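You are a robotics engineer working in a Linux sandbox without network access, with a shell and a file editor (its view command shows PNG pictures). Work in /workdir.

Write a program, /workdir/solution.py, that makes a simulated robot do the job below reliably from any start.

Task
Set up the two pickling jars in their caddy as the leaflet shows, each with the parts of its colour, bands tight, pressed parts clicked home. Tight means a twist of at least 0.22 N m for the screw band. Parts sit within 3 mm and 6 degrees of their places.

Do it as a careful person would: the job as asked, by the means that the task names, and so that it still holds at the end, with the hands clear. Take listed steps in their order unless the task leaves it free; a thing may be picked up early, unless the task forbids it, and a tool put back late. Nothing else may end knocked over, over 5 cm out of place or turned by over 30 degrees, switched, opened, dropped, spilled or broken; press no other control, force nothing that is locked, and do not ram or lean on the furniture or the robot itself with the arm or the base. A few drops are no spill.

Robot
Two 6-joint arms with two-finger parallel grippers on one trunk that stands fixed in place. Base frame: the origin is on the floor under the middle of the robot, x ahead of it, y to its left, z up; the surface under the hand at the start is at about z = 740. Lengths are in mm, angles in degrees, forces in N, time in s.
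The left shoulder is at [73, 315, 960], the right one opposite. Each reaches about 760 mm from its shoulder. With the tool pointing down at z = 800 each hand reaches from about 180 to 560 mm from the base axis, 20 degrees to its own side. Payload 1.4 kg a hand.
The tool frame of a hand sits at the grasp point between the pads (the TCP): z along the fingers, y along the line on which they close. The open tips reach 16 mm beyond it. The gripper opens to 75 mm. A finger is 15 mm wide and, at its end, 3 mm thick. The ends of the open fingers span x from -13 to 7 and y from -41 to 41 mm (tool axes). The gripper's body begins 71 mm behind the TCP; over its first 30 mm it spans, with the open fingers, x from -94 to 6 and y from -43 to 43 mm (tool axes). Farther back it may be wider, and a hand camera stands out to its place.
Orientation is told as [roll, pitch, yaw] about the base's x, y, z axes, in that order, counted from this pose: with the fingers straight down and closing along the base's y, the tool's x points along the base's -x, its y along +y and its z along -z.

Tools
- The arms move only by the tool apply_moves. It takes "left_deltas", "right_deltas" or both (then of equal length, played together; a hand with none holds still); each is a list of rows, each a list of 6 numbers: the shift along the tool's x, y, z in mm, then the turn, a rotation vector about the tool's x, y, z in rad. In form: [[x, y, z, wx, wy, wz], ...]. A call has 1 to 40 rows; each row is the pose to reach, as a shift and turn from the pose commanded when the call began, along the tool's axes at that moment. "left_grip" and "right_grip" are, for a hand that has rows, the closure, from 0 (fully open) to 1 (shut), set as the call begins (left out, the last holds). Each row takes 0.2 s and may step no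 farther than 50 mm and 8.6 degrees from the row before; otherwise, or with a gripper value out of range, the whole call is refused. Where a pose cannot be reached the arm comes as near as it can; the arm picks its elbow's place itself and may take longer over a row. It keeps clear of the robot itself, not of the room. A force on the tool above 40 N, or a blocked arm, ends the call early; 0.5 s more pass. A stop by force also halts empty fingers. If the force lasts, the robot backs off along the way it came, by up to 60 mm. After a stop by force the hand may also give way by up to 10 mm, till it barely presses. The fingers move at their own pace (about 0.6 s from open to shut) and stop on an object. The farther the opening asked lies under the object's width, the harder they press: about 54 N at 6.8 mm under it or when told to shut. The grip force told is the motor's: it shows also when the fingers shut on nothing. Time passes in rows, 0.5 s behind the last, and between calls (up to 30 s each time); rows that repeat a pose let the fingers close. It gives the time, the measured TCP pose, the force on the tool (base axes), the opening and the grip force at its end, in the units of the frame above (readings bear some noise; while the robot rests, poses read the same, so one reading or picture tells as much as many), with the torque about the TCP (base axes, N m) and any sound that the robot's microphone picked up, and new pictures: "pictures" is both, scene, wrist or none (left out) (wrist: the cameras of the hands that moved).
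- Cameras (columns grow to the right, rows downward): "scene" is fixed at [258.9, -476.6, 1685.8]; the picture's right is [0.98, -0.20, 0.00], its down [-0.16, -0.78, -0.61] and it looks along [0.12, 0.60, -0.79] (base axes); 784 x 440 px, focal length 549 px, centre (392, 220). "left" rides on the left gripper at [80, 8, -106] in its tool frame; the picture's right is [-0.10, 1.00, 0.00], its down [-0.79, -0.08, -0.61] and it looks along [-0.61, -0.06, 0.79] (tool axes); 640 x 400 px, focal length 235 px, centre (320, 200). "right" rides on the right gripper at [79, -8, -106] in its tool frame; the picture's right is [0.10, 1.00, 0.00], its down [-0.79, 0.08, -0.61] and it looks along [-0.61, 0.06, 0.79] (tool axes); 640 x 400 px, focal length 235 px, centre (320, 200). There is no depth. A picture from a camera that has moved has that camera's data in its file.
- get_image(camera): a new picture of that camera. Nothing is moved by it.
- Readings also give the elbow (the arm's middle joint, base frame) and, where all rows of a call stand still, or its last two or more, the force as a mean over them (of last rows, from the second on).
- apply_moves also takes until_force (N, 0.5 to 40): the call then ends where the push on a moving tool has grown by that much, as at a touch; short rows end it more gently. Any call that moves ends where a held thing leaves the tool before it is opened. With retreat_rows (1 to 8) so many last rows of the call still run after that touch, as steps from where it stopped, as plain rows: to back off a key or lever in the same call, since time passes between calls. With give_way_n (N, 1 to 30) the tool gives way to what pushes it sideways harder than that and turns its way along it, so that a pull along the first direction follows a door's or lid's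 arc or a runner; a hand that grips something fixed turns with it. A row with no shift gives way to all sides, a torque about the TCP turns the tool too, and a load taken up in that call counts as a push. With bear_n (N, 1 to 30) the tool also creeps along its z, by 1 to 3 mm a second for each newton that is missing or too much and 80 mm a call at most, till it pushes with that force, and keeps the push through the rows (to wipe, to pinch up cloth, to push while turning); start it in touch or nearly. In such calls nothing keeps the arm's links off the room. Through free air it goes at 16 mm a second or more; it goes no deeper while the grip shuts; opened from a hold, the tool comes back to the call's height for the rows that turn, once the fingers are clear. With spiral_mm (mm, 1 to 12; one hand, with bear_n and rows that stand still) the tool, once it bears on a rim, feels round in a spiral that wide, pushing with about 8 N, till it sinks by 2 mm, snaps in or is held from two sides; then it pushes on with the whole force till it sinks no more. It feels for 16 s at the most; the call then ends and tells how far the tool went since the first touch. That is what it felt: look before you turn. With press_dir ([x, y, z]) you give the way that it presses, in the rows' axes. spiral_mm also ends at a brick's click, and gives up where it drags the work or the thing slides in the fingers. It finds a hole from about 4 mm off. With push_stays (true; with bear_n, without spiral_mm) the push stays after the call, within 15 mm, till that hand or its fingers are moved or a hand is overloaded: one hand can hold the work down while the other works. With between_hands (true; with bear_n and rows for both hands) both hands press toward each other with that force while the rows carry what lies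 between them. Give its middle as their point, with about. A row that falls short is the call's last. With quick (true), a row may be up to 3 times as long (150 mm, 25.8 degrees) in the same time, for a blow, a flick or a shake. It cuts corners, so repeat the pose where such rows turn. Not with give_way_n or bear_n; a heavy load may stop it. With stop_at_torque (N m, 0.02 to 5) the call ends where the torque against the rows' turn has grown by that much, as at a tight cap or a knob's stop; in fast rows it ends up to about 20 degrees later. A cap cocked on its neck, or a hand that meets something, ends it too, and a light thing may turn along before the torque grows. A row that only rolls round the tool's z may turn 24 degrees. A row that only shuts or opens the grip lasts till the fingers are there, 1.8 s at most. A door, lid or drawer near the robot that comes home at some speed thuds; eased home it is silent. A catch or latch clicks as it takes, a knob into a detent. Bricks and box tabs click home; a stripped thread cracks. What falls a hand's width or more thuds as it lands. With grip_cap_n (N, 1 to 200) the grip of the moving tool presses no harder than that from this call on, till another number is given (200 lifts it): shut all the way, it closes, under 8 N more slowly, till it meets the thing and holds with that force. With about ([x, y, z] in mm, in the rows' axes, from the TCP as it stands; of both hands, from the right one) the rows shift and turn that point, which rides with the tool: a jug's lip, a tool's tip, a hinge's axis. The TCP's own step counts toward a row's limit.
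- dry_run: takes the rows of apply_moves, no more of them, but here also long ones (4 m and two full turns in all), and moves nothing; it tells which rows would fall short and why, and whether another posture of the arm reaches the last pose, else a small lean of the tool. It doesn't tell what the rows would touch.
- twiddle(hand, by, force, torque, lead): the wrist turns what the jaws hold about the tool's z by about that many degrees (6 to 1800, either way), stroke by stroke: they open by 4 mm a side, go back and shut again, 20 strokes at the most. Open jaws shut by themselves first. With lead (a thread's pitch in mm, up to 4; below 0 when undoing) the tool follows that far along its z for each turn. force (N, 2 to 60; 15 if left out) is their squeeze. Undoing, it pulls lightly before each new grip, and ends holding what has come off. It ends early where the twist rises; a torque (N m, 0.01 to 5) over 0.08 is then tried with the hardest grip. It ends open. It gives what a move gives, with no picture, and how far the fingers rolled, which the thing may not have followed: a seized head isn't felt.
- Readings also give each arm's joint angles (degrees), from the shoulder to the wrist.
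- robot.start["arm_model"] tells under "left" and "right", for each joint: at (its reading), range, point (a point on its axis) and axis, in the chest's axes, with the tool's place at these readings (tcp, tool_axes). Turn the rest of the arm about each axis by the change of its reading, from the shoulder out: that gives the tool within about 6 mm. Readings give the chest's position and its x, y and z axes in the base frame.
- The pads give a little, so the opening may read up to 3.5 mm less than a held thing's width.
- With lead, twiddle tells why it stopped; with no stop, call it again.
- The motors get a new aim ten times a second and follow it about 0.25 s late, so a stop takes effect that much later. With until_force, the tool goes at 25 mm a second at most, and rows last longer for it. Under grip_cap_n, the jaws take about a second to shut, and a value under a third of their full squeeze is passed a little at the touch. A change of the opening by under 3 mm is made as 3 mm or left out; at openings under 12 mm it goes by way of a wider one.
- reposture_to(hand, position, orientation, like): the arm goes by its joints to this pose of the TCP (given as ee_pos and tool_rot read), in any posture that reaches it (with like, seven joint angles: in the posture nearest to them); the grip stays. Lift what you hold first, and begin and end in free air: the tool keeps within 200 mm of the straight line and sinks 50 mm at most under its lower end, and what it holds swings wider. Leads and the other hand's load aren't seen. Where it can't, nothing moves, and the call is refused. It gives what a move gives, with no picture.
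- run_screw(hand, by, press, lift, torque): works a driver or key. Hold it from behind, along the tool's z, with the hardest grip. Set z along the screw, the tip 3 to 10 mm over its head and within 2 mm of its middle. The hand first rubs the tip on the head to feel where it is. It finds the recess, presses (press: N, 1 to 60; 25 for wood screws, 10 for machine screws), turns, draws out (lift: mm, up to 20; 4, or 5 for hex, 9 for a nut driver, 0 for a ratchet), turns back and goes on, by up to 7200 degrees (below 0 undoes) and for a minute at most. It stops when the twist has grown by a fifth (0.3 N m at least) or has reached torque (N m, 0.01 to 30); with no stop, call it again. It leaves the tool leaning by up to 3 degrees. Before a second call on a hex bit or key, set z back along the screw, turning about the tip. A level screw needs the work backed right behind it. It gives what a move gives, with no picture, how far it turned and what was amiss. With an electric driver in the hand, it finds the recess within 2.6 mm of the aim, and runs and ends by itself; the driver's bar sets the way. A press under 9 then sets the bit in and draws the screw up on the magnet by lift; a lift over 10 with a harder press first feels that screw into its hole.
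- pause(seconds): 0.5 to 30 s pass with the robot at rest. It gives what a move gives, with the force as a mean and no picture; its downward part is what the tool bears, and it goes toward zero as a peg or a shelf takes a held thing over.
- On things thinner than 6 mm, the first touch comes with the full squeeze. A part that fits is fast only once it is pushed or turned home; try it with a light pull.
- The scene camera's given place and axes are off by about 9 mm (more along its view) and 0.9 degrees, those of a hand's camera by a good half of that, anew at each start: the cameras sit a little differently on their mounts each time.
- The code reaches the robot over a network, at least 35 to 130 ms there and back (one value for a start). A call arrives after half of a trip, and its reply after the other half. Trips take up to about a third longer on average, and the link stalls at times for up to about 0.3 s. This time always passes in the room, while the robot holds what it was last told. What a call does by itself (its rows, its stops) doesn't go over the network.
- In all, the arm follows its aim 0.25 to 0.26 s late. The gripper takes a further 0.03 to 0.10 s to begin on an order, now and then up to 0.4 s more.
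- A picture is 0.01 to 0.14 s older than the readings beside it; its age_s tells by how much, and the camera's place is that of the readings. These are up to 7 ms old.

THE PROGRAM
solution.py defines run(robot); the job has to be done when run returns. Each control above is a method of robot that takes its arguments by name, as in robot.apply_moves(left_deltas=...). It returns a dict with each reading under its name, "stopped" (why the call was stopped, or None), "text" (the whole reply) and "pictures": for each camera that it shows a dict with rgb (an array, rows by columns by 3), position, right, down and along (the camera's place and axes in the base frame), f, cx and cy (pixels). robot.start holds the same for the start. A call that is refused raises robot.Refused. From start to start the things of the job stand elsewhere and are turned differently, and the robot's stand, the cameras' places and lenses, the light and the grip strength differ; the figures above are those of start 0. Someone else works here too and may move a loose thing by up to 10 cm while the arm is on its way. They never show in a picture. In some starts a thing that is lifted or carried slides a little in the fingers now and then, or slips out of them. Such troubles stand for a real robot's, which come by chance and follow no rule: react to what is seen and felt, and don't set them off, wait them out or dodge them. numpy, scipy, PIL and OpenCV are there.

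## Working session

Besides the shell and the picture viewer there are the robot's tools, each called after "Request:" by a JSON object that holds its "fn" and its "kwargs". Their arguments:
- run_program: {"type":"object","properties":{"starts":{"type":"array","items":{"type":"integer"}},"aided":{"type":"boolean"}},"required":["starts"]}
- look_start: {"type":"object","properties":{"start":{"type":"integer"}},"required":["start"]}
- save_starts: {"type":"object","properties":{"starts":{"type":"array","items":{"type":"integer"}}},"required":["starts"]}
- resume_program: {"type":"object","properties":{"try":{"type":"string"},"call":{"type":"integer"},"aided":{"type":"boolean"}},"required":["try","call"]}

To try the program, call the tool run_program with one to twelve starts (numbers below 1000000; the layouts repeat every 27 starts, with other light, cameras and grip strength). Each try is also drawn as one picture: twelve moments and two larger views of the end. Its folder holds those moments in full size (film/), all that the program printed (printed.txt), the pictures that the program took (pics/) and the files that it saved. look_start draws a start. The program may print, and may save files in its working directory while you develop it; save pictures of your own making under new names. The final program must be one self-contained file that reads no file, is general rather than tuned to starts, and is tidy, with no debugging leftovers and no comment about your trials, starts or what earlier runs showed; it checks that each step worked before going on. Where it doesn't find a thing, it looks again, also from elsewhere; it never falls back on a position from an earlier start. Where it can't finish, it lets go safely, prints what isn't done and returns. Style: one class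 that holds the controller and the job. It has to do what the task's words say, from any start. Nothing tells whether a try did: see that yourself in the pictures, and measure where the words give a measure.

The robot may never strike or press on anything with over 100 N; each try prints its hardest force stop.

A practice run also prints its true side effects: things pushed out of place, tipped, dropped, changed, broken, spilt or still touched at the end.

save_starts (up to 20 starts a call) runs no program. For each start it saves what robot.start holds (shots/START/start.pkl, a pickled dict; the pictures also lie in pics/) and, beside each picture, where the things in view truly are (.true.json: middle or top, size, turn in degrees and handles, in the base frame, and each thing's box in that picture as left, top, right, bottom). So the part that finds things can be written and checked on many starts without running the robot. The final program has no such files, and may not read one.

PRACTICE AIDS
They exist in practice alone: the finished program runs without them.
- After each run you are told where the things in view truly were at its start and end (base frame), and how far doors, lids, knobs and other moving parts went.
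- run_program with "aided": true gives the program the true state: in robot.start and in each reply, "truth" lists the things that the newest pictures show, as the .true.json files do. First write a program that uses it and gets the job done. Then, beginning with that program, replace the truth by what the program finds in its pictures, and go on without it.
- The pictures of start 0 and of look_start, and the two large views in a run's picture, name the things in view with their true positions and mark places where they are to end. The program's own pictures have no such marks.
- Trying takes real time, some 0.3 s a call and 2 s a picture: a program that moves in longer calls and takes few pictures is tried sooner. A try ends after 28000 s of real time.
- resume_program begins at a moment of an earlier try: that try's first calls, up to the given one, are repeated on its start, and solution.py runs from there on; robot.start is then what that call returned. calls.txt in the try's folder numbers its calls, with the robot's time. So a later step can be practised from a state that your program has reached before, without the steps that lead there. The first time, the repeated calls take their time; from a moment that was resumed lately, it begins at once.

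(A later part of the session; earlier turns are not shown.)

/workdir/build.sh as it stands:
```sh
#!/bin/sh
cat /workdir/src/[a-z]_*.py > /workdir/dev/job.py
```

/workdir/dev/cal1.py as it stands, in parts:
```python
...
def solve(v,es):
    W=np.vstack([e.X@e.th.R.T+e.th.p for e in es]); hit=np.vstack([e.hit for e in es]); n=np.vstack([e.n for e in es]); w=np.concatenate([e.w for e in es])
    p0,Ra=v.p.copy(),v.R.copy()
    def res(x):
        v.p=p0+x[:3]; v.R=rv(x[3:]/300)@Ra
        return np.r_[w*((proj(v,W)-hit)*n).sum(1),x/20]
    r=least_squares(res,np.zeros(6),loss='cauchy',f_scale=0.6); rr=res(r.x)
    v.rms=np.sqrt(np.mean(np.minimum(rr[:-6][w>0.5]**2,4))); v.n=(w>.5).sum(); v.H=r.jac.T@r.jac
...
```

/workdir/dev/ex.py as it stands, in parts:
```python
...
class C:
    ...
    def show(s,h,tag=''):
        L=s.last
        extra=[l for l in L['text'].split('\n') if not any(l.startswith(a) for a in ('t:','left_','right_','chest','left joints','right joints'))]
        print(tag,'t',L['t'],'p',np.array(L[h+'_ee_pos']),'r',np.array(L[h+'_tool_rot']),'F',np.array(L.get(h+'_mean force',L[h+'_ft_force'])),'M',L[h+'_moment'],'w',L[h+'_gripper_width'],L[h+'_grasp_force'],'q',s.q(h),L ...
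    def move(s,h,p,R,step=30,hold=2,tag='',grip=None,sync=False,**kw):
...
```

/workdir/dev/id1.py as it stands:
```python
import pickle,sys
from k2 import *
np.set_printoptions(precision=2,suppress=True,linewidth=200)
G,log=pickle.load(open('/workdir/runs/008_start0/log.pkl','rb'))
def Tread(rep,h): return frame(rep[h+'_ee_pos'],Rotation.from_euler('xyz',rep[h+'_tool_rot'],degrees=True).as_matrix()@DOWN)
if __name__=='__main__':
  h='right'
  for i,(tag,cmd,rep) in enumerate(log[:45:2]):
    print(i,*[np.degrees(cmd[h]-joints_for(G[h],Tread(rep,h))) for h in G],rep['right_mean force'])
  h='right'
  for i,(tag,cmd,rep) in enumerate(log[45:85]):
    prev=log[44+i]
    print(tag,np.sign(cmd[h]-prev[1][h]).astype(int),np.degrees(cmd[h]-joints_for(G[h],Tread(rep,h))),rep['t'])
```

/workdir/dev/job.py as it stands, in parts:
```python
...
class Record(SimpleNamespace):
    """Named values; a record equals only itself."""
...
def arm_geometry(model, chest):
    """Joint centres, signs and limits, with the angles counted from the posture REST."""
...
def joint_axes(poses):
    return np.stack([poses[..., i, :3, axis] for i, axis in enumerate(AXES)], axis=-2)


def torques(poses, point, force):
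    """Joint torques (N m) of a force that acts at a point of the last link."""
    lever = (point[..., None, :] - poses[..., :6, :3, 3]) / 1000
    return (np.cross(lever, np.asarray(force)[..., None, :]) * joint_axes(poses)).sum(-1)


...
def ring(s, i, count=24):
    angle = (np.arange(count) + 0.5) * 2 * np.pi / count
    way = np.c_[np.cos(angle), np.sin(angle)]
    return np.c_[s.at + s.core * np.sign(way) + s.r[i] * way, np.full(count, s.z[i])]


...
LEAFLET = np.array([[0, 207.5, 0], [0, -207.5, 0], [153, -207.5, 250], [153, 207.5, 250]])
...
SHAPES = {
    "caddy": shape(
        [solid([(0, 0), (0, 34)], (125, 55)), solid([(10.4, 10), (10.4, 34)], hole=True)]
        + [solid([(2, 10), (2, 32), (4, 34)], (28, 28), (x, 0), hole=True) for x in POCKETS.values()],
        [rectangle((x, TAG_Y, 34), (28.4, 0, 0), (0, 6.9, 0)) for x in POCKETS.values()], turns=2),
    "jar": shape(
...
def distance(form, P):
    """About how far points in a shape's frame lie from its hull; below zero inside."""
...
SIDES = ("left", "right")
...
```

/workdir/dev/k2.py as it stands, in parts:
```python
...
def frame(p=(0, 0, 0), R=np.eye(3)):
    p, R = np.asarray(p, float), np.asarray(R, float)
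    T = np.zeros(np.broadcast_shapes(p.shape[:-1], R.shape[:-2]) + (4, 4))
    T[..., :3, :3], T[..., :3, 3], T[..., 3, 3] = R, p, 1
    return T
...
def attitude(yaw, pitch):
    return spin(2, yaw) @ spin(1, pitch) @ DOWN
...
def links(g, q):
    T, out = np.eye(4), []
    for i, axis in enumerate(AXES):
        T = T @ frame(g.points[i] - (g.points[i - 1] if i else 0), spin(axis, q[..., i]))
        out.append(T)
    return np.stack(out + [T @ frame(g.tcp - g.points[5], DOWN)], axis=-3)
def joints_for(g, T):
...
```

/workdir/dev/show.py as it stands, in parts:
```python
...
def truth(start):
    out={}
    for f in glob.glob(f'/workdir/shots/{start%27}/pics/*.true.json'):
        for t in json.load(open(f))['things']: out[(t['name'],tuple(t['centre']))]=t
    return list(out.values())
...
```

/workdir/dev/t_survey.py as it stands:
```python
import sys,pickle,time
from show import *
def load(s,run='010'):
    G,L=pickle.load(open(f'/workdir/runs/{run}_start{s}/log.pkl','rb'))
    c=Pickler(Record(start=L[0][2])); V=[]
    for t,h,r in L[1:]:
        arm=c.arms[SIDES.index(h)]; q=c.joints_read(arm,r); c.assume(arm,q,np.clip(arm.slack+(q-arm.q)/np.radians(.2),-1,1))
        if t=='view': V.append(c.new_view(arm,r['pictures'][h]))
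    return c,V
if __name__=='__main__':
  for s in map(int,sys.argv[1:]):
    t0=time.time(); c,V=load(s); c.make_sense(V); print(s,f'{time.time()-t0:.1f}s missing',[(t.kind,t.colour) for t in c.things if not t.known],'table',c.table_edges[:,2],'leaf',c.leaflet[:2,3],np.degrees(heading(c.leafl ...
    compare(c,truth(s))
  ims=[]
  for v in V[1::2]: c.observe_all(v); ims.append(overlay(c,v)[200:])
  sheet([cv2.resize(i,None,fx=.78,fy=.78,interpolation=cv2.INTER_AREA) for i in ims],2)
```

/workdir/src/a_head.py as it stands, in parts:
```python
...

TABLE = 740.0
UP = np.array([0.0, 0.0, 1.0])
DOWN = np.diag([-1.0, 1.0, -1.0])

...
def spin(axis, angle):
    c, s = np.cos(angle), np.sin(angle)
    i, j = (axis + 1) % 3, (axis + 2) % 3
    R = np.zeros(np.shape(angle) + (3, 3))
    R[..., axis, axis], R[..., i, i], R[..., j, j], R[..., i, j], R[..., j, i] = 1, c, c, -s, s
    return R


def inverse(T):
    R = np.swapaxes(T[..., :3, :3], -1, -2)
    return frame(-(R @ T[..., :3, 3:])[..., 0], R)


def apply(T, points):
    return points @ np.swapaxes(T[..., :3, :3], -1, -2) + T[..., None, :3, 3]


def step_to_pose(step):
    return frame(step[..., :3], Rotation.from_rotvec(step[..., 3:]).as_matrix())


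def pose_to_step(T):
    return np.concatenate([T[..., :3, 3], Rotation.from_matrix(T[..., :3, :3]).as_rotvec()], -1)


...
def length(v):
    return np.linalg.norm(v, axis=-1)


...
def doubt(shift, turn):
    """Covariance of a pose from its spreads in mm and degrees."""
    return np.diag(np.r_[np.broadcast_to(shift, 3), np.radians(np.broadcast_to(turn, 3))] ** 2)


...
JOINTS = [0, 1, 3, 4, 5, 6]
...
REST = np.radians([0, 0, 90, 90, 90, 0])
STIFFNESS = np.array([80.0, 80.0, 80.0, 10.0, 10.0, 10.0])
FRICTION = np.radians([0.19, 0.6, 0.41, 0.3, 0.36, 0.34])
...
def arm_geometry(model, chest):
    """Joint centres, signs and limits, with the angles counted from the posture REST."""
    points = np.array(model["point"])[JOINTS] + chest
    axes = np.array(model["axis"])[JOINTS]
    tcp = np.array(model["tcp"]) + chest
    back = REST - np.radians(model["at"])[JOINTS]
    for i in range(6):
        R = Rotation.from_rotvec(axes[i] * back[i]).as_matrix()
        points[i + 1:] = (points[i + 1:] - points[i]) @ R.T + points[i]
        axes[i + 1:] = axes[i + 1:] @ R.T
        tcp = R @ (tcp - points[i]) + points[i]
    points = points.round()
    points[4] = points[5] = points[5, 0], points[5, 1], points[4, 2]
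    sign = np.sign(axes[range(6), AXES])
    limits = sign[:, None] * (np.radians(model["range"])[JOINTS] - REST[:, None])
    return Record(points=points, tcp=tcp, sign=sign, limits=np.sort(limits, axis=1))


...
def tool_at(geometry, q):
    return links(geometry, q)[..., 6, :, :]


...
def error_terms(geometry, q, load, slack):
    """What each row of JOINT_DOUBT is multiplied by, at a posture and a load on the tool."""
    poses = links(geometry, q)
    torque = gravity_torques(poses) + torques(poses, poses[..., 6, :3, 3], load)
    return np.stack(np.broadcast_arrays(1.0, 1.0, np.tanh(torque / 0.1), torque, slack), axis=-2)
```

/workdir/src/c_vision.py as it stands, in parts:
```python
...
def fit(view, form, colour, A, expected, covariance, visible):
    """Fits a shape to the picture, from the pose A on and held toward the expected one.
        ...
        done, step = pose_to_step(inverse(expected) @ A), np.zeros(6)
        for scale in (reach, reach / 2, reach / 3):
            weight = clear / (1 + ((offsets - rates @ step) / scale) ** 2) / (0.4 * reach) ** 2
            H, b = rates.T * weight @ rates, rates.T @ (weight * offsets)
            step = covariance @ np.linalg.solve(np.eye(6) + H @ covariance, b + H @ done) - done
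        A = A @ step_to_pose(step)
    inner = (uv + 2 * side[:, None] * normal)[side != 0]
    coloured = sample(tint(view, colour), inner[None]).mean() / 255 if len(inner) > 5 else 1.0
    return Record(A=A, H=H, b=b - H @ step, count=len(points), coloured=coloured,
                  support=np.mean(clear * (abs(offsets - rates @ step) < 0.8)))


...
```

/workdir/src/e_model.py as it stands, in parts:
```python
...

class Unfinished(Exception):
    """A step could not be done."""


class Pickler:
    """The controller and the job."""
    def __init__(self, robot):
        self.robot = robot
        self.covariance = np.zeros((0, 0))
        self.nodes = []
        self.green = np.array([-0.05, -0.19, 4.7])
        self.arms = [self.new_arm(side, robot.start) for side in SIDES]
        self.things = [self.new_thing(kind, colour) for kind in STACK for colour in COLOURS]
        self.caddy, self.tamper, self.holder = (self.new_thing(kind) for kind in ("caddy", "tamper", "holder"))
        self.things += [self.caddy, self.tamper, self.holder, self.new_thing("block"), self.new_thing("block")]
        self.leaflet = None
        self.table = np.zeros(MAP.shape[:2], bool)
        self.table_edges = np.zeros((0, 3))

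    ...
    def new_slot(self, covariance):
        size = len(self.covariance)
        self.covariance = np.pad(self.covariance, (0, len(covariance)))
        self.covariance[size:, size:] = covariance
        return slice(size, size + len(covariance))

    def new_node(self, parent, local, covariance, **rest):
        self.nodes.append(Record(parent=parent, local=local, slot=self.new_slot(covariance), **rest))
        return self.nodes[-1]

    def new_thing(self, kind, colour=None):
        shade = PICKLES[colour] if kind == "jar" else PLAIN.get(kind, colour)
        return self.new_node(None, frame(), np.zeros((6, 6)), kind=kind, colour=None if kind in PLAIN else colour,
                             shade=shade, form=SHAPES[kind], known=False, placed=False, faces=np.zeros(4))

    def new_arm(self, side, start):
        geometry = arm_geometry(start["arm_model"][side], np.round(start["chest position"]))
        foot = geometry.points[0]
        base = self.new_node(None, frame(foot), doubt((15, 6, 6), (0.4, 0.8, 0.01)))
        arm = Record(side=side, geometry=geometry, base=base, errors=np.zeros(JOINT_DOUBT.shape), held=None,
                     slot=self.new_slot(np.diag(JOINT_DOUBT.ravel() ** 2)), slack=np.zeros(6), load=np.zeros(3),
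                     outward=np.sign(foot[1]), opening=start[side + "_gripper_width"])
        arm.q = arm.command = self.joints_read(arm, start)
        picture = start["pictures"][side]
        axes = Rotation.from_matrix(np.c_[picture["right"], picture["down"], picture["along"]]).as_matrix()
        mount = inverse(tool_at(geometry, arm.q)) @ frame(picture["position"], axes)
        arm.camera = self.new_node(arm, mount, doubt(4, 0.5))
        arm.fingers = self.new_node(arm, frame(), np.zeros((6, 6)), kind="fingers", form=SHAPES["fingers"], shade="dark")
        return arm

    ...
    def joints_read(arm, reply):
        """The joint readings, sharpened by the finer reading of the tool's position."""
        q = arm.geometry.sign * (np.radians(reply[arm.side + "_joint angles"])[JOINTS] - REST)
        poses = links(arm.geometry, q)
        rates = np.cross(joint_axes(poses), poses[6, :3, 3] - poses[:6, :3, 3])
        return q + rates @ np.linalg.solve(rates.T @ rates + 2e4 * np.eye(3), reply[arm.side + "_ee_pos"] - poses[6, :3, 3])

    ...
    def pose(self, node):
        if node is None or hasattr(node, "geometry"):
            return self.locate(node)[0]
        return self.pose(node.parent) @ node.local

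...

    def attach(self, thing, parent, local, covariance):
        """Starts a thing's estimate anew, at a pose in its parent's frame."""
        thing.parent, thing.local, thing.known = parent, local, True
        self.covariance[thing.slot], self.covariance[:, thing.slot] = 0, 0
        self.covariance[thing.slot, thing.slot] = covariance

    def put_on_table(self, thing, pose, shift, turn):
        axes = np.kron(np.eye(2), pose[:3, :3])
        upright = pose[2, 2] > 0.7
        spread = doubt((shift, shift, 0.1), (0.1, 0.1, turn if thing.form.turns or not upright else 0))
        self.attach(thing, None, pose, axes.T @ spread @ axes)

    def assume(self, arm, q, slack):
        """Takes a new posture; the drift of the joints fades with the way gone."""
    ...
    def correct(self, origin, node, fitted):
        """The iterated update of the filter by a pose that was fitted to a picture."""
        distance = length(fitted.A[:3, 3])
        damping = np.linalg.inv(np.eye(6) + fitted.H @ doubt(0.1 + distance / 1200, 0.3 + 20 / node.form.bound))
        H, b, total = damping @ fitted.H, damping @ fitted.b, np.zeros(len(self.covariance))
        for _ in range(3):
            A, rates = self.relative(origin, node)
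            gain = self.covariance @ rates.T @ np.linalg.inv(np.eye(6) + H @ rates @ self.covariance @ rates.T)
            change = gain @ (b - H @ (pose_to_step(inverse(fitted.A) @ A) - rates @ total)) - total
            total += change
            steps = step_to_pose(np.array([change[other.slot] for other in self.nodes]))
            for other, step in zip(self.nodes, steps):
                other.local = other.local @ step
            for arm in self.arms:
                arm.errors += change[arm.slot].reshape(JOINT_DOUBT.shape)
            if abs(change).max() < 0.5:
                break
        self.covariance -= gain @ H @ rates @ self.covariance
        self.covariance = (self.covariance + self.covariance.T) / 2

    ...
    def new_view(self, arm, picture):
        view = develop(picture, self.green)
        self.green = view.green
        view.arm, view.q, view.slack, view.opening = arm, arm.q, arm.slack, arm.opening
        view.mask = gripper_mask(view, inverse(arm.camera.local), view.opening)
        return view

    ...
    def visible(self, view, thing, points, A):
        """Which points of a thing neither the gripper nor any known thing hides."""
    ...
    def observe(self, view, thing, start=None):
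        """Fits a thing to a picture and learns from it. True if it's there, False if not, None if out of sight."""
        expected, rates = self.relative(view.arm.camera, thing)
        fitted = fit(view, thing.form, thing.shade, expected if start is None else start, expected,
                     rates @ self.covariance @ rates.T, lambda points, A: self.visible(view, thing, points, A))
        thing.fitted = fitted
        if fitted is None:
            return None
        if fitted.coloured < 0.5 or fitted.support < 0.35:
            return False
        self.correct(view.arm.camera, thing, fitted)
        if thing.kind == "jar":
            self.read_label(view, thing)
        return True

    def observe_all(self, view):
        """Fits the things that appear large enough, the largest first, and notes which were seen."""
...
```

```bash
cd /workdir/dev; cat id3.py; cat > t_w.py <<'E'
from t_survey import *
G,L=pickle.load(open('/workdir/runs/010_start30/log.pkl','rb'))
print(L[3][2]['text']); print(L[3][2].keys())
from k2 import attitude
poses=[([240,480,990],45,0)]*2+2*[([300,500,960],35,0),([470,500,990],10,-18),([440,310,990],-5,-15),([280,300,960],-25,3),([300,110,960],-5,0),([450,120,990],-35,-20),([240,480,990],45,0)]
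for s in (30,31):
  G,L=pickle.load(open(f'/workdir/runs/010_start{s}/log.pkl','rb')); c=Pickler(Record(start=L[0][2]))
  for (t,h,r),(p,yaw,pitch) in zip(L[1:],poses):
    arm=c.arms[SIDES.index(h)]; q=c.joints_read(arm,r); sg=arm.outward
    Q=joints_for(arm.geometry,frame(np.array(p)*[1,sg,1],attitude(np.radians(yaw*sg),np.radians(pitch))))
    P=links(arm.geometry,q); tau=torques(P,P[6,:3,3],np.array(r[h+'_ft_force']))+joint_axes(P)@r[h+'_moment']
    print(h[0],np.degrees(Q-q),np.degrees(-tau/STIFFNESS),np.degrees(Q-q+tau/STIFFNESS))
E
python t_w.py
```

```text
from id1 import *
def jac(g,q):
    L=links(g,q); ax=np.array([L[i,:3,a] for i,a in enumerate(AXES)]); return np.c_[np.cross(ax,L[-1,:3,3]-L[:6,:3,3])/1000,ax]
def grav(g,q):
    L=links(g,q); P=L[:,:3,3]; X=jac(g,q)[:,3:]
    cm=[(P[1]+P[2])/2,(P[2]+P[3])/2,(P[3]+P[4])/2,P[5],(L[-1]@[-44,0,-100,1])[:3]]; ms=[1.4,1.0,.45,.4,.7]
    return np.array([sum(m*np.cross(c-P[j],[0,0,-9.81e-3])@X[j] for k,(m,c) in enumerate(zip(ms,cm)) if k+1>=j) for j in range(6)])
if __name__=='__main__':
  h='right'; g=G[h]; A=[];B=[]
  for tag,cmd,rep in log:
    if tag.startswith('press') and rep[h+'_mean force'][2]>4:
        q=readq(g,rep,h); A.append(-jac(g,q)@np.r_[rep[h+'_mean force'],rep[h+'_moment']]); B.append(cmd[h]-q)
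  A=np.array(A);B=np.array(B)
  for j in range(6):
    c=np.polyfit(B[:,j],A[:,j],1); print(j,c,np.std(np.polyval(c,B[:,j])-A[:,j]),np.ptp(A[:,j]))
  for h in G:
    g=G[h]; R=[]
    for i,(tag,cmd,rep) in enumerate(log):
        if tag in('big','mid'):
            q=readq(g,rep,h); d=cmd[h]-log[i-1][1][h]; R.append((np.sign(d),grav(g,q),np.degrees(cmd[h]-q),abs(d)>.03))
    d,t,l,ok=map(np.array,zip(*R))
    for j in range(6):
        k=ok[:,j]; X=np.c_[d[k,j],np.ones(k.sum())]; c=np.linalg.lstsq(X,l[k,j],rcond=None)[0]
        X2=np.c_[X,t[k,j]-t[k,j].mean(),d[k,j]*(abs(t[k,j])-abs(t[k,j]).mean())]; c2=np.linalg.lstsq(X2,l[k,j],rcond=1e-6)[0]
        print(h,j,c,np.std(X@c-l[k,j]).round(2),c2,np.std(X2@c2-l[k,j]).round(2),t[k,j].mean().round(2),t[k,j].std().round(2))
t: 7.1
left_ee_pos: [296.7, 498.5, 960.6]
left_tool_rot: [-0.1, 0.1, 35.7]
left_ft_force: [-1.8, -1.5, -0.8]
left_moment: [-0.03, 0.01, 0.01]
left_gripper_width: 75.0
left_grasp_force: 0.0
left_joint angles: [-39.5, 17.9, 0.0, 88.2, 74.0, 89.9, -3.8]
left_elbow: [137.9, 363.9, 1211.1]
right_ee_pos: [240.9, -479.6, 992.2]
right_tool_rot: [-0.2, -0.3, -45.0]
right_ft_force: [0.0, -0.4, 0.1]
right_moment: [0.0, -0.03, 0.01]
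right_gripper_width: 75.0
right_grasp_force: 0.0
right_joint angles: [-44.7, 5.5, 0.0, 96.0, 78.2, 90.2, 0.3]
right_elbow: [92.0, -331.8, 1222.9]
left joints allow a turn about the tool's z of: [120.0, -130.0]
chest position: [0.1, 0.0, 959.8]
chest axes: [[1.0, 0.0, 0.0], [0.0, 1.0, 0.0], [0.0, 0.0, 1.0]]
dict_keys(['stopped', 'text', 't', 'left_ee_pos', 'left_tool_rot', 'left_ft_force', 'left_moment', 'left_gripper_width', 'left_grasp_force', 'left_joint angles', 'left_elbow', 'right_ee_pos', 'right_tool_rot', 'right_ft_force', 'right_moment', 'right_gripper_width', 'right_grasp_force', 'right_joint angles', 'right_elbow', "left joints allow a turn about the tool's z of", 'chest position', 'chest axes', 'pictures'])
l [ 0.22 -0.28 -0.95  0.65 -0.19  0.09] [ 0.09  0.04  0.01 -0.35  0.27  0.22] [ 0.13 -0.32 -0.96  1.01 -0.46 -0.12]
r [-0.31  0.24  0.28 -0.12  0.19  0.3 ] [ 0.03 -0.04  0.    0.2  -0.05  0.15] [-0.34  0.28  0.27 -0.32  0.25  0.15]
l [-0.28  0.68 -0.79 -0.01  0.1  -0.42] [-0.01 -0.18 -0.56 -3.18  0.12 -0.1 ] [-0.27  0.87 -0.23  3.17 -0.02 -0.32]
l [-0.41  0.94 -1.21  0.48 -0.07 -0.19] [ 0.2  -0.15 -0.52 -4.19  0.51 -0.51] [-0.61  1.09 -0.69  4.67 -0.58  0.32]
l [-0.47 -0.24 -0.37  0.05  0.62  0.4 ] [ 0.14 -0.15  0.03  0.96  0.6  -0.14] [-0.62 -0.09 -0.41 -0.9   0.01  0.54]
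l [-0.22 -0.1   0.23  0.05  0.36 -0.54] [ 0.13  0.06  0.43  2.6   0.44 -0.14] [-0.35 -0.16 -0.2  -2.54 -0.08 -0.4 ]
l [-0.2   0.82 -0.87  0.1  -0.18  0.13] [-0.   -0.01 -0.41 -2.93 -0.11  0.37] [-0.2   0.83 -0.47  3.04 -0.07 -0.25]
l [ 0.1   0.82 -0.83 -0.15 -0.11 -0.29] [-0.15 -0.29 -0.36 -1.62 -0.35 -0.03] [ 0.26  1.11 -0.47  1.48  0.23 -0.25]
l [ 0.27 -0.29  0.4  -0.19  0.17  0.3 ] [-0.03  0.13  0.28  1.   -0.11 -0.1 ] [ 0.3  -0.41  0.12 -1.19  0.28  0.4 ]
r [ 0.18  0.12 -0.1  -0.42 -0.01  0.02] [-0.01 -0.33 -0.49 -1.86 -0.15  0.18] [ 0.19  0.45  0.4   1.44  0.14 -0.16]
r [ 0.14  0.23  0.4  -0.33  0.18  0.18] [-0.11 -0.24 -0.62 -4.72 -0.28  0.29] [ 0.25  0.47  1.02  4.38  0.46 -0.11]
r [ 0.24 -0.85  0.78 -0.66 -0.33 -0.5 ] [ 0.03 -0.02  0.28  2.33 -0.04 -0.1 ] [ 0.21 -0.84  0.5  -2.98 -0.3  -0.4 ]
r [ 0.07 -0.52  0.74 -0.09 -0.22  0.32] [ 0.15  0.12  0.25  1.04  0.94 -0.23] [-0.08 -0.64  0.49 -1.13 -1.16  0.55]
r [ 0.21  0.26  0.   -0.34  0.19 -0.42] [ 0.03 -0.1  -0.47 -2.9   0.44 -0.45] [ 0.18  0.36  0.48  2.57 -0.25  0.03]
r [-0.27  0.55 -0.5  -0.1   0.52  0.28] [-0.07 -0.51 -0.88 -4.83 -0.24  0.33] [-0.21  1.06  0.38  4.73  0.77 -0.05]
r [-0.29 -0.47  0.45 -0.03 -0.09  0.1 ] [ 0.    0.19  0.46  1.85  0.05 -0.  ] [-0.29 -0.66 -0.01 -1.89 -0.14  0.1 ]
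l [ 0.   -0.78  0.75 -0.44 -0.3   0.  ] [-0.02 -0.01  0.21  1.59  0.03 -0.3 ] [ 0.02 -0.77  0.54 -2.03 -0.32  0.31]
r [-0.28 -0.56 -0.01  0.25  0.11  0.3 ] [-0.07 -0.05  0.04  0.93 -0.46  0.43] [-0.22 -0.51 -0.05 -0.68  0.57 -0.13]
l [-0.06  0.33 -0.17 -0.52 -0.19 -0.31] [-0.03 -0.23 -0.41 -1.59 -0.13 -0.12] [-0.03  0.55  0.24  1.07 -0.06 -0.19]
l [-0.37  0.6  -0.68  0.15 -0.19 -0.08] [-0.02 -0.61 -0.64 -2.84 -0.25 -0.23] [-0.35  1.21 -0.04  2.98  0.06  0.15]
l [-0.28 -0.45 -0.28  0.35  0.32  0.31] [-0.02  0.2   0.4   1.97  0.    0.04] [-0.27 -0.65 -0.68 -1.62  0.32  0.27]
l [-0.17 -0.17  0.07  0.44  0.13 -0.32] [ 0.04  0.12  0.27  0.92 -0.01  0.23] [-0.2  -0.29 -0.2  -0.48  0.13 -0.55]
l [-0.07  0.36 -0.31 -0.06 -0.12  0.24] [-0.13  0.    0.06  0.3  -0.53  0.09] [ 0.06  0.36 -0.37 -0.37  0.41  0.15]
l [ 0.44  0.53 -0.45 -0.49 -0.49 -0.48] [-0.13 -0.26 -0.82 -5.69 -0.41 -0.19] [ 0.57  0.79  0.37  5.2  -0.09 -0.3 ]
l [ 0.18 -0.82  0.91 -0.05  0.39  0.41] [-0.04 -0.12  0.16  2.37  0.02 -0.02] [ 0.22 -0.7   0.75 -2.41  0.37  0.42]
r [ 0.35  0.66 -0.98  0.3  -0.02  0.42] [ 0.1  -0.11 -0.22 -1.15  0.49 -0.23] [ 0.25  0.77 -0.76  1.45 -0.51  0.65]
r [ 0.18  0.39 -0.07  0.08  0.3   0.58] [-0.09 -0.36 -0.69 -4.79 -0.36  0.38] [0.27 0.75 0.63 4.87 0.66 0.2 ]
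r [ 0.27 -0.47  0.08  0.02 -0.42 -0.4 ] [-0.1   0.2   0.49  2.93 -0.38 -0.44] [ 0.37 -0.67 -0.41 -2.91 -0.03  0.04]
r [ 0.16 -0.11  0.26  0.17 -0.42  0.43] [0.07 0.07 0.37 2.01 0.3  0.07] [ 0.1  -0.19 -0.11 -1.84 -0.72  0.36]
r [ 0.27  0.22 -0.35 -0.09  0.02 -0.63] [ 0.16  0.04 -0.16 -1.32  0.77 -0.37] [ 0.11  0.18 -0.19  1.23 -0.75 -0.26]
r [-0.12  0.47 -0.37 -0.13  0.21  0.29] [-0.31  0.25  0.36  1.72 -0.87  0.4 ] [ 0.19  0.22 -0.73 -1.85  1.08 -0.12]
r [-0.21 -0.48  0.22  0.39 -0.31 -0.39] [-0.03  0.09  0.3   1.44 -0.03 -0.16] [-0.18 -0.57 -0.08 -1.05 -0.28 -0.24]
```

```bash
cd /workdir; python - <<'E'
import sys; sys.path.insert(0,'dev')
from show import *
import pickle
d=pickle.load(open('shots/0/start.pkl','rb'))
for h in SIDES:
    g=arm_geometry(d['arm_model'][h],np.round(d['chest position'])); print(g.points.tolist(),g.tcp,np.degrees(g.limits).round().tolist())
print([k for k in d]); 
for s in range(27):
    T=truth(s); print(s,*[f"{t['name'].split()[0][:3]}{t['name'].split()[-1][:3]}({t['centre'][0]:.0f},{t['centre'][1]:.0f},{t['yaw']:.0f})" for t in T if t['name'] in('jar caddy','cabbage jar','carrot jar','purple airlock')])
E
ls runs/006_start0/film; head -5 runs/006_start0/calls.txt; ls pics
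```

```text
[[60.0, 300.0, 919.0], [80.0, 300.0, 960.0], [80.0, 300.0, 1224.0], [325.0, 300.0, 1284.0], [325.0, 300.0, 1210.0], [325.0, 300.0, 1210.0]] [ 281.07  299.96 1043.64] [[-173.0, 148.0], [-88.0, 118.0], [-88.0, 85.0], [-178.0, -2.0], [-88.0, 88.0], [-118.0, 118.0]]
[[60.0, -300.0, 919.0], [80.0, -300.0, 960.0], [80.0, -300.0, 1224.0], [325.0, -300.0, 1284.0], [325.0, -300.0, 1210.0], [325.0, -300.0, 1210.0]] [ 280.98 -300.03 1043.69] [[-148.0, 173.0], [-88.0, 118.0], [-88.0, 85.0], [-178.0, -2.0], [-88.0, 88.0], [-118.0, 118.0]]
['stopped', 'text', 't', 'left_ee_pos', 'left_tool_rot', 'left_ft_force', 'left_moment', 'left_gripper_width', 'left_grasp_force', 'left_joint angles', 'left_elbow', 'right_ee_pos', 'right_tool_rot', 'right_ft_force', 'right_moment', 'right_gripper_width', 'right_grasp_force', 'right_joint angles', 'right_elbow', 'chest position', 'chest axes', 'pictures', 'arm_model']
0 jarcad(471,171,-91) cabjar(686,474,-69) carjar(558,-9,159) purair(579,216,-100)
1 jarcad(489,-55,-91) cabjar(516,129,-62) carjar(610,31,-142) purair(676,209,-32)
2 jarcad(463,207,-99) cabjar(421,447,-80) carjar(415,-209,-11) purair(516,410,39)
3 jarcad(555,-200,-90) cabjar(496,116,149) carjar(620,-420,-74) purair(571,300,170)
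4 jarcad(453,7,-83) cabjar(355,259,149) carjar(376,-298,-129) purair(491,396,-114)
5 jarcad(444,-77,-95) cabjar(558,114,3) carjar(311,-285,-4) purair(424,231,75)
6 jarcad(552,-206,118) cabjar(608,4,102) carjar(468,-406,73) purair(456,115,161)
7 jarcad(435,-173,92) cabjar(572,184,-51) carjar(570,-408,-179) purair(573,-306,-162)
8 jarcad(497,253,-89) cabjar(399,551,-13) carjar(624,220,-15) purair(509,438,77)
9 jarcad(448,-148,-95) cabjar(281,238,115) carjar(531,-344,-109) purair(566,-207,23)
10 jarcad(367,165,84) cabjar(229,442,-147) carjar(335,-317,-144) purair(404,590,-113)
11 jarcad(499,-99,-89) cabjar(496,341,179) carjar(507,-309,163) purair(565,87,-107)
12 jarcad(425,-129,-91) cabjar(503,47,-6) carjar(514,-306,103) purair(426,260,75)
13 jarcad(513,-92,-99) cabjar(500,143,-162) carjar(366,-224,46) purair(580,343,-175)
14 jarcad(502,201,-88) cabjar(320,579,154) carjar(672,-48,-132) purair(413,426,160)
15 jarcad(552,-143,-104) cabjar(396,277,-96) carjar(501,-540,-1) purair(372,194,-137)
16 jarcad(463,-242,-83) cabjar(496,-53,-91) carjar(351,-547,-61) purair(411,221,91)
17 jarcad(453,-54,-90) cabjar(375,332,-9) carjar(518,-266,-3) purair(586,13,21)
18 jarcad(472,-146,-94) cabjar(629,-42,-89) carjar(398,-480,-45) purair(400,223,2)
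19 jarcad(381,-28,-176) cabjar(490,102,85) carjar(481,-164,134) purair(593,151,8)
20 jarcad(463,-40,89) cabjar(586,92,-51) carjar(583,-212,-155) purair(440,389,171)
21 jarcad(444,-70,96) cabjar(480,123,-103) carjar(488,-319,34) purair(648,289,-142)
22 jarcad(505,-100,-90) cabjar(552,93,65) carjar(363,-524,26) purair(503,384,-162)
23 jarcad(545,-111,-85) cabjar(690,156,10) carjar(378,-561,-104) purair(406,-116,176)
24 jarcad(519,-241,-98) cabjar(691,93,23) carjar(394,-144,-82) purair(453,279,-18)
25 jarcad(588,-54,-95) cabjar(645,143,-94) carjar(660,-254,-175) purair(425,215,-82)
26 jarcad(556,-194,-91) cabjar(421,-151,-100) carjar(356,-560,173) purair(475,123,-145)
00_0s.png
01_13s.png
02_25s.png
03_41s.png
04_52s.png
05_64s.png
06_70s.png
07_81s.png
08_93s.png
09_106s.png
10_121s.png
11_130s.png
1 3.6 s apply_moves
2 7.0 s apply_moves
3 9.6 s apply_moves
4 12.6 s apply_moves
5 12.7 s get_image
```

```bash
cd /workdir; cat > src/d_hand.py <<'E'

# ---------------------------------------------------------------- the hand

PAD = np.array([-1.0, 0.0, 9.0])
OPEN = 75.0
# Balls that fill the hand, as x, y, z and radius; a finger's y is counted from the face of its pad.
FINGER_BALLS = np.array([
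    [4, 1.5, 14, 2], [3, 2.5, 7, 3], [2, 3.5, -2, 4], [1, 4.5, -12, 5], [-2, 8, -27, 8], [-6, 11, -44, 12],
    [-7, 13, -62, 14], [-6, 1.5, 13, 2], [-10, 2, 6, 2.5], [-17, 2.5, -2, 3], [-25, 3, -11, 3.5], [-33, 4, -20, 4],
    [-44, 5, -32, 5], [-58, 5, -45, 6], [-75, 5, -55, 7], [-88, 4, -62, 6], [-25, 8, -40, 9], [-35, 10, -60, 12],
    [-58, 8, -62, 9]])
BODY_BALLS = np.array([[x, y, -86, 18] for x in (-10, -44, -78) for y in (-29, 0, 29)] + [
    [-44, 0, -122, 38], [-44, 0, -166, 42], [87, 0, -115, 25], [55, 0, -135, 18], [20, 0, -140, 18]])
ARM_RADII = np.array([45, 40, 40])


def hand_balls(opening):
    finger = FINGER_BALLS + [0, opening / 2, 0, 0]
    return np.vstack([finger, finger * [1, -1, 1, 1], BODY_BALLS])


def arm_balls(poses):
    """Centres of balls round the wrist and the forearm."""
    elbow, wrist = poses[..., 2, :3, 3], poses[..., 3, :3, 3]
    return np.stack([wrist, 0.7 * wrist + 0.3 * elbow, 0.4 * wrist + 0.6 * elbow], axis=-2)


def hand_pose(point, yaw, pitch):
    """The tool's pose with the pads at a point; below zero, pitch swings the fingers ahead."""
    return frame(point, spin(2, yaw) @ spin(1, pitch) @ DOWN) @ frame(-PAD)


def raised(T, height):
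    return frame(np.multiply.outer(height, UP)) @ T


def joint_margin(geometry, q):
    return np.minimum(q - geometry.limits[:, 0], geometry.limits[:, 1] - q).min(-1)


def paced(geometry, postures, speed):
    """Rows of postures along a path, with a soft start and end, at a speed in mm a row."""
    postures = np.array(postures)
    turns = np.degrees(abs(np.diff(postures, axis=0)))
    shifts = length(np.diff(tool_at(geometry, postures)[:, :3, 3], axis=0))
    way = np.r_[0, np.cumsum(np.max([turns.max(1) / 3, turns.sum(1) / 7, shifts / speed], axis=0) + 1e-6)]
    count = int(way[-1] + min(way[-1], 2) + 1)
    steps = np.minimum(np.minimum(np.arange(1, count + 1), np.arange(count, 0, -1)), 3)
    return np.column_stack([np.interp(np.cumsum(steps) * way[-1] / steps.sum(), way, q) for q in postures.T])
E
cat > src/f_move.py <<'E'

    # ------------------------------------------------------------ moving

    def take(self, reply):
        """Takes in the readings of a reply."""
        for arm in self.arms:
            q = self.joints_read(arm, reply)
            if abs(q - arm.q).max() > 0.002 or arm is self.active:
                self.assume(arm, q, np.clip(arm.slack + (q - arm.q) / np.radians(0.2), -1, 1))
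            arm.opening = reply[arm.side + "_gripper_width"]
            arm.force = np.array(reply.get(arm.side + "_mean force", reply[arm.side + "_ft_force"]))
            arm.moment = np.array(reply[arm.side + "_moment"])

    def send(self, arm, commands, opening=None, **options):
        """Plays rows of joint commands, in as many calls as they need; gives the last reply."""
        self.active = arm
        if opening is not None:
            options[arm.side + "_grip"] = 1 - opening / OPEN
        for first in range(0, len(commands), 40):
            part = np.array(commands[first:first + 40])
            rows = pose_to_step(inverse(tool_at(arm.geometry, arm.command)) @ tool_at(arm.geometry, part))
            reply = self.robot.apply_moves(**{arm.side + "_deltas": rows.tolist()}, **options)
            self.take(reply)
            arm.command = part[-1]
            if reply["stopped"]:
                arm.command, arm.bias = arm.q, np.zeros(6)
                raise Mishap("the arm was stopped: " + reply["stopped"])
        return reply

    def true_links(self, arm, q):
        errors = (error_terms(arm.geometry, q, arm.load, arm.slack) * arm.errors).sum(-2)
        return self.pose(arm.base) @ frame(-arm.geometry.points[0]) @ links(arm.geometry, q + errors)

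    def joints_to(self, arm, T):
        """The joint readings at which the tool truly stands at T."""
        q = true = joints_for(arm.geometry, frame(arm.geometry.points[0]) @ inverse(self.pose(arm.base)) @ T)
        for _ in range(2):
            q = true - (error_terms(arm.geometry, q, arm.load, arm.slack) * arm.errors).sum(-2)
        return q

    def yielding(self, arm, force, point=None, twist=0.0):
        """How far the command has to lead the joints for the tool to exert a force and a twist about the vertical."""
        poses = self.true_links(arm, arm.q)
        point = poses[6, :3, 3] if point is None else point
        return (torques(poses, point, force) + np.multiply.outer(twist, joint_axes(poses)[:, 2])) / STIFFNESS

    def follow(self, arm, postures, speed, **options):
        """Moves through free air along postures, with the command ahead by what friction and load hold back."""
        path = np.vstack([arm.q, paced(arm.geometry, [arm.q, *postures], speed)])
        lead, commands, run = arm.command - arm.q, [], np.zeros(6)
        for step, q in zip(np.diff(path, axis=0), path[1:]):
            run = np.where(run * step > 0, run, 0) + step
            steady = arm.bias + FRICTION * np.sign(step) - self.yielding(arm, arm.load)
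            lead = lead + (steady - lead) * np.minimum(abs(step) / (2 * FRICTION), 1)
            commands.append(q + lead)
        reply = self.send(arm, paced_rows(arm, commands), **options)
        arm.bias = arm.bias + 0.4 * (abs(run) > 4 * FRICTION) * np.clip(path[-1] - arm.q, -0.02, 0.02)
        return reply

    def glide(self, arm, goal, speed=12, **options):
        """Moves the tool along a straight line."""
        start = self.pose(arm)
        step, shares = pose_to_step(inverse(start) @ goal), np.linspace(0, 1, 7)[1:, None]
        postures = self.joints_to(arm, start @ step_to_pose(shares * step))
        if joint_margin(arm.geometry, postures).min() < 0:
            raise Mishap("a pose is out of reach")
        return self.follow(arm, postures, speed, **options)

    def settle(self, arm, goal, tolerance=1.0, tries=4):
        """Repeats a short move until the tool is at its goal."""
        for _ in range(tries):
            miss = pose_to_step(inverse(self.pose(arm)) @ goal)
            if length(miss[:3]) < tolerance and length(miss[3:]) < 0.015:
                break
            self.glide(arm, goal)

    def grip(self, arm, opening, force=200):
        """Sets the fingers and waits for them."""
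        self.send(arm, [arm.command], opening, grip_cap_n=force)
        for _ in range(4):
            before = arm.opening
            self.send(arm, [arm.command] * 2)
            if abs(arm.opening - before) < 0.5:
                break

    def look(self, arm):
        """Takes a picture with a hand's camera and brings the model up to date."""
        view = self.new_view(arm, self.robot.get_image(camera=arm.side)["pictures"][arm.side])
        if arm.opening > OPEN - 1:
            self.observe(view, arm.fingers)
        self.observe_all(view)
        return view

    def clearance(self, arm, q, balls, ignored=(), touched=()):
        """The least gap between the arm and its surroundings, for each posture.

        The fingers alone may come near the things in touched, where None stands for the table.
        """
        poses = self.true_links(arm, q)
        P = np.concatenate([apply(poses[..., 6, :, :], balls[:, :3]), arm_balls(poses)], axis=-2)
        radii = np.r_[balls[:, 3], ARM_RADII]
        fingers = np.arange(len(radii)) < 2 * len(FINGER_BALLS)
        gaps = [P[..., 2] - TABLE + 100 * (fingers & (None in touched)), length(np.maximum(P[..., ::2] - PLATFORM, 0))]
        gaps += [edge[2] + (100 if abs(edge[1]) > 0.7 else 0) - P[..., :2] @ edge[:2]
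                 for edge in self.table_edges if edge[0] > -0.7]
        if self.leaflet is not None:
            x, y, z = np.moveaxis(apply(inverse(self.leaflet), P), -1, 0)
            gaps.append(np.max([0.52 * z - 0.85 * x, abs(y) - LEAFLET[0, 1], z - LEAFLET[2, 2], -x], axis=0) - 8)
        other = self.true_links(self.other(arm), self.other(arm).q)
        centres = np.vstack([apply(other[6], np.array([[-15, 0, -30], [-44, 0, -100], [60, 0, -115]])), arm_balls(other)])
        gaps += [length(P - centre) - radius for centre, radius in zip(centres, (70, 75, 60, 60, 50, 50))]
        gap = np.min(gaps, axis=0)
        for thing in self.things:
            if thing.known and thing not in ignored and thing is not arm.held:
                T = self.pose(thing)
                near = length(P - apply(T, thing.form.middle[None])) < thing.form.bound + radii + 35
                near &= ~(fingers & (thing in touched))
                if near.any():
                    gap[near] = np.minimum(gap[near], distance(thing.form, apply(inverse(T), P[near])))
        return (gap - radii).min(-1)

    def other(self, arm):
        return self.arms[arm is self.arms[0]]

    def route(self, arm, goal):
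        """The shortest clear path to a posture, by way of raised and drawn back postures at both ends."""
        balls = hand_balls(arm.opening)
        if arm.held:
            hull = np.vstack([ring(s, i, 8) for s in arm.held.form.hull for i in range(len(s.r))])
            balls = np.vstack([balls, np.c_[apply(arm.held.local, hull), np.zeros(len(hull))]])
        ends = np.array([arm.q, goal])
        tools, gaps = self.true_links(arm, ends)[:, 6], self.clearance(arm, ends, balls)
        tips = tools[:, :3, 3]

        def spare(start, end):
            q = np.linspace(start, end, int(abs(end - start).sum() / 0.04) + 3)
            away = length(self.true_links(arm, q)[:, None, 6, :3, 3] - tips)
            return (self.clearance(arm, q, balls) - np.minimum((gaps - 2 + 0.2 * away).min(1), 22)).min()

        vias = []
        for end, tool in zip(ends, tools):
            inward = (arm.geometry.points[0] - tool[:3, 3]) * [1, 1, 0]
            inward /= length(inward)
            across = np.cross(inward, UP)
            shifts = list(product(range(0, 241, 30), range(0, 241, 40), (0, -0.25)))
            postures = self.joints_to(arm, np.array([
                frame(tool[:3, 3] + up * UP + back * inward, Rotation.from_rotvec(lean * across).as_matrix() @ tool[:3, :3])
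                for up, back, lean in shifts]))
            postures[0] = end
            vias.append([Record(q=q, cost=up + 0.8 * back - 300 * lean, end=end, spare=None)
                         for q, (up, back, lean) in zip(postures, shifts)
                         if joint_margin(arm.geometry, q) > 0.05 or up == back == lean == 0])
        tested = 0
        for a, b in sorted(product(*vias), key=lambda pair: pair[0].cost + pair[1].cost + 60 * length(pair[0].q - pair[1].q)):
            for via in (a, b):
                via.spare = spare(via.end, via.q) if via.spare is None else via.spare
            if min(a.spare, b.spare) > 0:
                if spare(a.q, b.q) > 0:
                    return [a.q, b.q, goal]
                tested += 1
                if tested > 1500:
                    break
        raise Mishap("no clear path")

    def travel(self, arm, goal):
        """Takes the tool to a pose along a clear path, once the other arm is out of the way."""
        if self.other(arm).out:
            self.park(self.other(arm))
        arm.out = True
        self.follow(arm, self.route(arm, self.joints_to(arm, goal)), 25 if arm.held else 40)

    def park(self, arm):
        goal = hand_pose((235, 400 * arm.outward, 985), 0.5 * arm.outward, 0.0)
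        self.follow(arm, self.route(arm, self.joints_to(arm, goal)), 40)
        arm.out = False
E
python - <<'E'
p='/workdir/src/f_move.py'; s=open(p).read()
s=s.replace("reply = self.send(arm, paced_rows(arm, commands), **options)","reply = self.send(arm, commands, **options)")
s=s.replace('''        self.active = arm
        if opening''','''        self.active, commands = arm, subdivided(arm.geometry, arm.command, commands)
        if opening''').replace("part = np.array(commands[first:first + 40])","part = commands[first:first + 40]")
open(p,'w').write(s)
p='/workdir/src/d_hand.py'; s=open(p).read()
s+='''

def subdivided(geometry, start, commands):
    """The commands within the joints' limits, with rows put in where a step would be too long."""
    commands = np.clip(np.vstack([start, commands]), *geometry.limits.T)
    tools = tool_at(geometry, commands)
    steps = pose_to_step(inverse(tools[:-1]) @ tools[1:])
    counts = 1 + np.maximum(length(steps[:, :3]) / 47, length(steps[:, 3:]) / 0.14).astype(int)
    return np.vstack([np.linspace(a, b, count + 1)[1:] for a, b, count in zip(commands, commands[1:], counts)])
'''
open(p,'w').write(s)
p='/workdir/src/a_head.py'; s=open(p).read()
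s=s.replace('''    limits = sign[:, None] * (np.radians(model["range"])[JOINTS] - REST[:, None])
    return Record(points=points, tcp=tcp, sign=sign, limits=np.sort(limits, axis=1))''','''    limits = np.sort(sign[:, None] * (np.radians(model["range"])[JOINTS] - REST[:, None]), axis=1)
    limits[2, 0] = np.radians(-64)
    return Record(points=points, tcp=tcp, sign=sign, limits=limits)''')
s=s.replace('''TABLE = 740.0
''','''TABLE = 740.0
PLATFORM = np.array([135.0, 900.0])
''')
open(p,'w').write(s)
p='/workdir/src/e_model.py'; s=open(p).read()
s=s.replace('''class Unfinished(Exception):
    """A step could not be done."""
''','''class Mishap(Exception):
    """A move did not go as planned."""
''')
s=s.replace('''outward=np.sign(foot[1]), opening=start[side + "_gripper_width"])''','''outward=np.sign(foot[1]), opening=start[side + "_gripper_width"], bias=np.zeros(6), out=False)''')
s=s.replace('''        self.leaflet = None
''','''        self.leaflet = self.active = None
''')
s=s.replace('''known=False, placed=False, faces=np.zeros(4))''','''known=False, placed=False, faces=np.zeros(4), seen=None)''')
s=s.replace('''form=SHAPES["fingers"], shade="dark")''','''form=SHAPES["fingers"], shade="dark")''')
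s=s.replace('''        self.nodes.append(Record(parent=parent, local=local, slot=self.new_slot(covariance), **rest))''','''        slot = self.new_slot(covariance)
        self.nodes.append(Record(parent=parent, local=local, slot=slot, loose=np.zeros((6, 6)), **rest))''')
s=s.replace('''    def attach(self, thing, parent, local, covariance):
        """Starts a thing's estimate anew, at a pose in its parent's frame."""
        thing.parent, thing.local, thing.known = parent, local, True
''','''    def attach(self, thing, parent, local, covariance, loose=np.zeros((6, 6))):
        """Starts a thing's estimate anew, at a pose in its parent's frame; loose is how it may shift unnoticed."""
        thing.parent, thing.local, thing.known, thing.loose = parent, local, True, loose
''')
s=s.replace('''        upright = pose[2, 2] > 0.7
        spread = doubt((shift, shift, 0.1), (0.1, 0.1, turn if thing.form.turns or not upright else 0))
        self.attach(thing, None, pose, axes.T @ spread @ axes)
''','''        turns = bool(thing.form.turns or pose[2, 2] < 0.7)
        self.attach(thing, None, pose, axes.T @ doubt((shift, shift, 0.1), (0.1, 0.1, turn * turns)) @ axes,
                    axes.T @ doubt((3, 3, 0), (0, 0, turns * min(200 / thing.form.radius, 8))) @ axes)
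''')
s=s.replace('''        distance = length(fitted.A[:3, 3])
        damping = np.linalg.inv(np.eye(6) + fitted.H @ doubt(0.1 + distance / 1200, 0.3 + 20 / node.form.bound))
        H, b, total = damping @ fitted.H, damping @ fitted.b, np.zeros(len(self.covariance))
''','''        H, b, total = fitted.H, fitted.b, np.zeros(len(self.covariance))
''')
s=s.replace('''        fitted = fit(view, thing.form, thing.shade, expected if start is None else start, expected,
                     rates @ self.covariance @ rates.T, lambda points, A: self.visible(view, thing, points, A))
        thing.fitted = fitted
        if fitted is None:
            return None
        if fitted.coloured < 0.5 or fitted.support < 0.35:
            return False
''','''        spread = rates @ self.covariance @ rates.T

        def attempt(covariance):
            return fit(view, thing.form, thing.shade, expected if start is None else start, expected, covariance,
                       lambda points, A: self.visible(view, thing, points, A))

        fitted = attempt(spread)
        if fitted and thing.loose.any() and fitted.count > 40:
            shifted = attempt(spread + thing.loose)
            if shifted and shifted.good and shifted.support > fitted.support - 0.03 and (
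                    not fitted.good or misfit(shifted, expected, spread) > 25):
                fitted = shifted
                self.covariance[thing.slot, thing.slot] += thing.loose
        thing.fitted = fitted
        if not fitted or not fitted.good:
            return fitted and False
''')
open(p,'w').write(s)
p='/workdir/src/c_vision.py'; s=open(p).read()
s=s.replace('''    return Record(A=A, H=H, b=b - H @ step, count=len(points), coloured=coloured,
                  support=np.mean(clear * (abs(offsets - rates @ step) < 0.8)))
''','''    support = np.mean(clear * (abs(offsets - rates @ step) < 0.8))
    damping = np.linalg.inv(np.eye(6) + H @ doubt(0.1 + length(A[:3, 3]) / 1200, 0.3 + 20 / form.bound))
    return Record(A=A, H=damping @ H, b=damping @ (b - H @ step), count=len(points), coloured=coloured,
                  support=support, good=coloured > 0.5 and support > 0.35)


def misfit(fitted, expected, covariance):
    """How unlikely a fit is, in squared spreads, for a pose that was expected with this covariance."""
    offset = pose_to_step(inverse(fitted.A) @ expected)
    pull = fitted.b - fitted.H @ offset
    cost = offset @ fitted.H @ offset - 2 * fitted.b @ offset
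    return cost - pull @ covariance @ np.linalg.solve(np.eye(6) + fitted.H @ covariance, pull)
''')
open(p,'w').write(s)
E
./build.sh; cd dev; python t_survey.py 0 28 30; grep -n "get_image" /workdir/runs/006_start0/solution.py ex.py
```

```text
0 9.9s missing [] table [-210.81  468.07  924.23  878.33] leaf [639.65 121.17] 8.0
  shift 5.8 rot 0.34 rms 1.45 max 2.5 orange jar lid; jar.cad 0 cab.jar -2[12.4, -3.6, 0.0, 0.8] car.jar 1[2.6, -6.7, -6.8, 0.0] pur.air 0
28 11.4s missing [('airlock', 'purple')] table [ 620. -270.  730.  990.] leaf [ 698.58 -102.63] -6.0
MISSING purple airlock [676.0, 209.0, 756.0]
  shift 5.3 rot 0.37 rms 1.74 max 2.7 float bell; jar.cad -0 cab.jar 1[9.7, -2.5, 0.0, -2.2] car.jar 0[9.0, -12.3, 0.0, 0.0]
30 9.7s missing [] table [ 481.43 -300.96  876.54 1032.86] leaf [ 768.6  -217.73] 2.0
  shift 8.5 rot -1.18 rms 2.87 max 5.3 purple airlock; jar.cad 0 cab.jar -92[0.0, 0.0, -6.2, -3.9] car.jar 1[10.9, 0.0, 0.0, -8.9] pur.air -1
/workdir/runs/006_start0/solution.py:15:        c.rec(robot.get_image(camera='right'),'grip')
```

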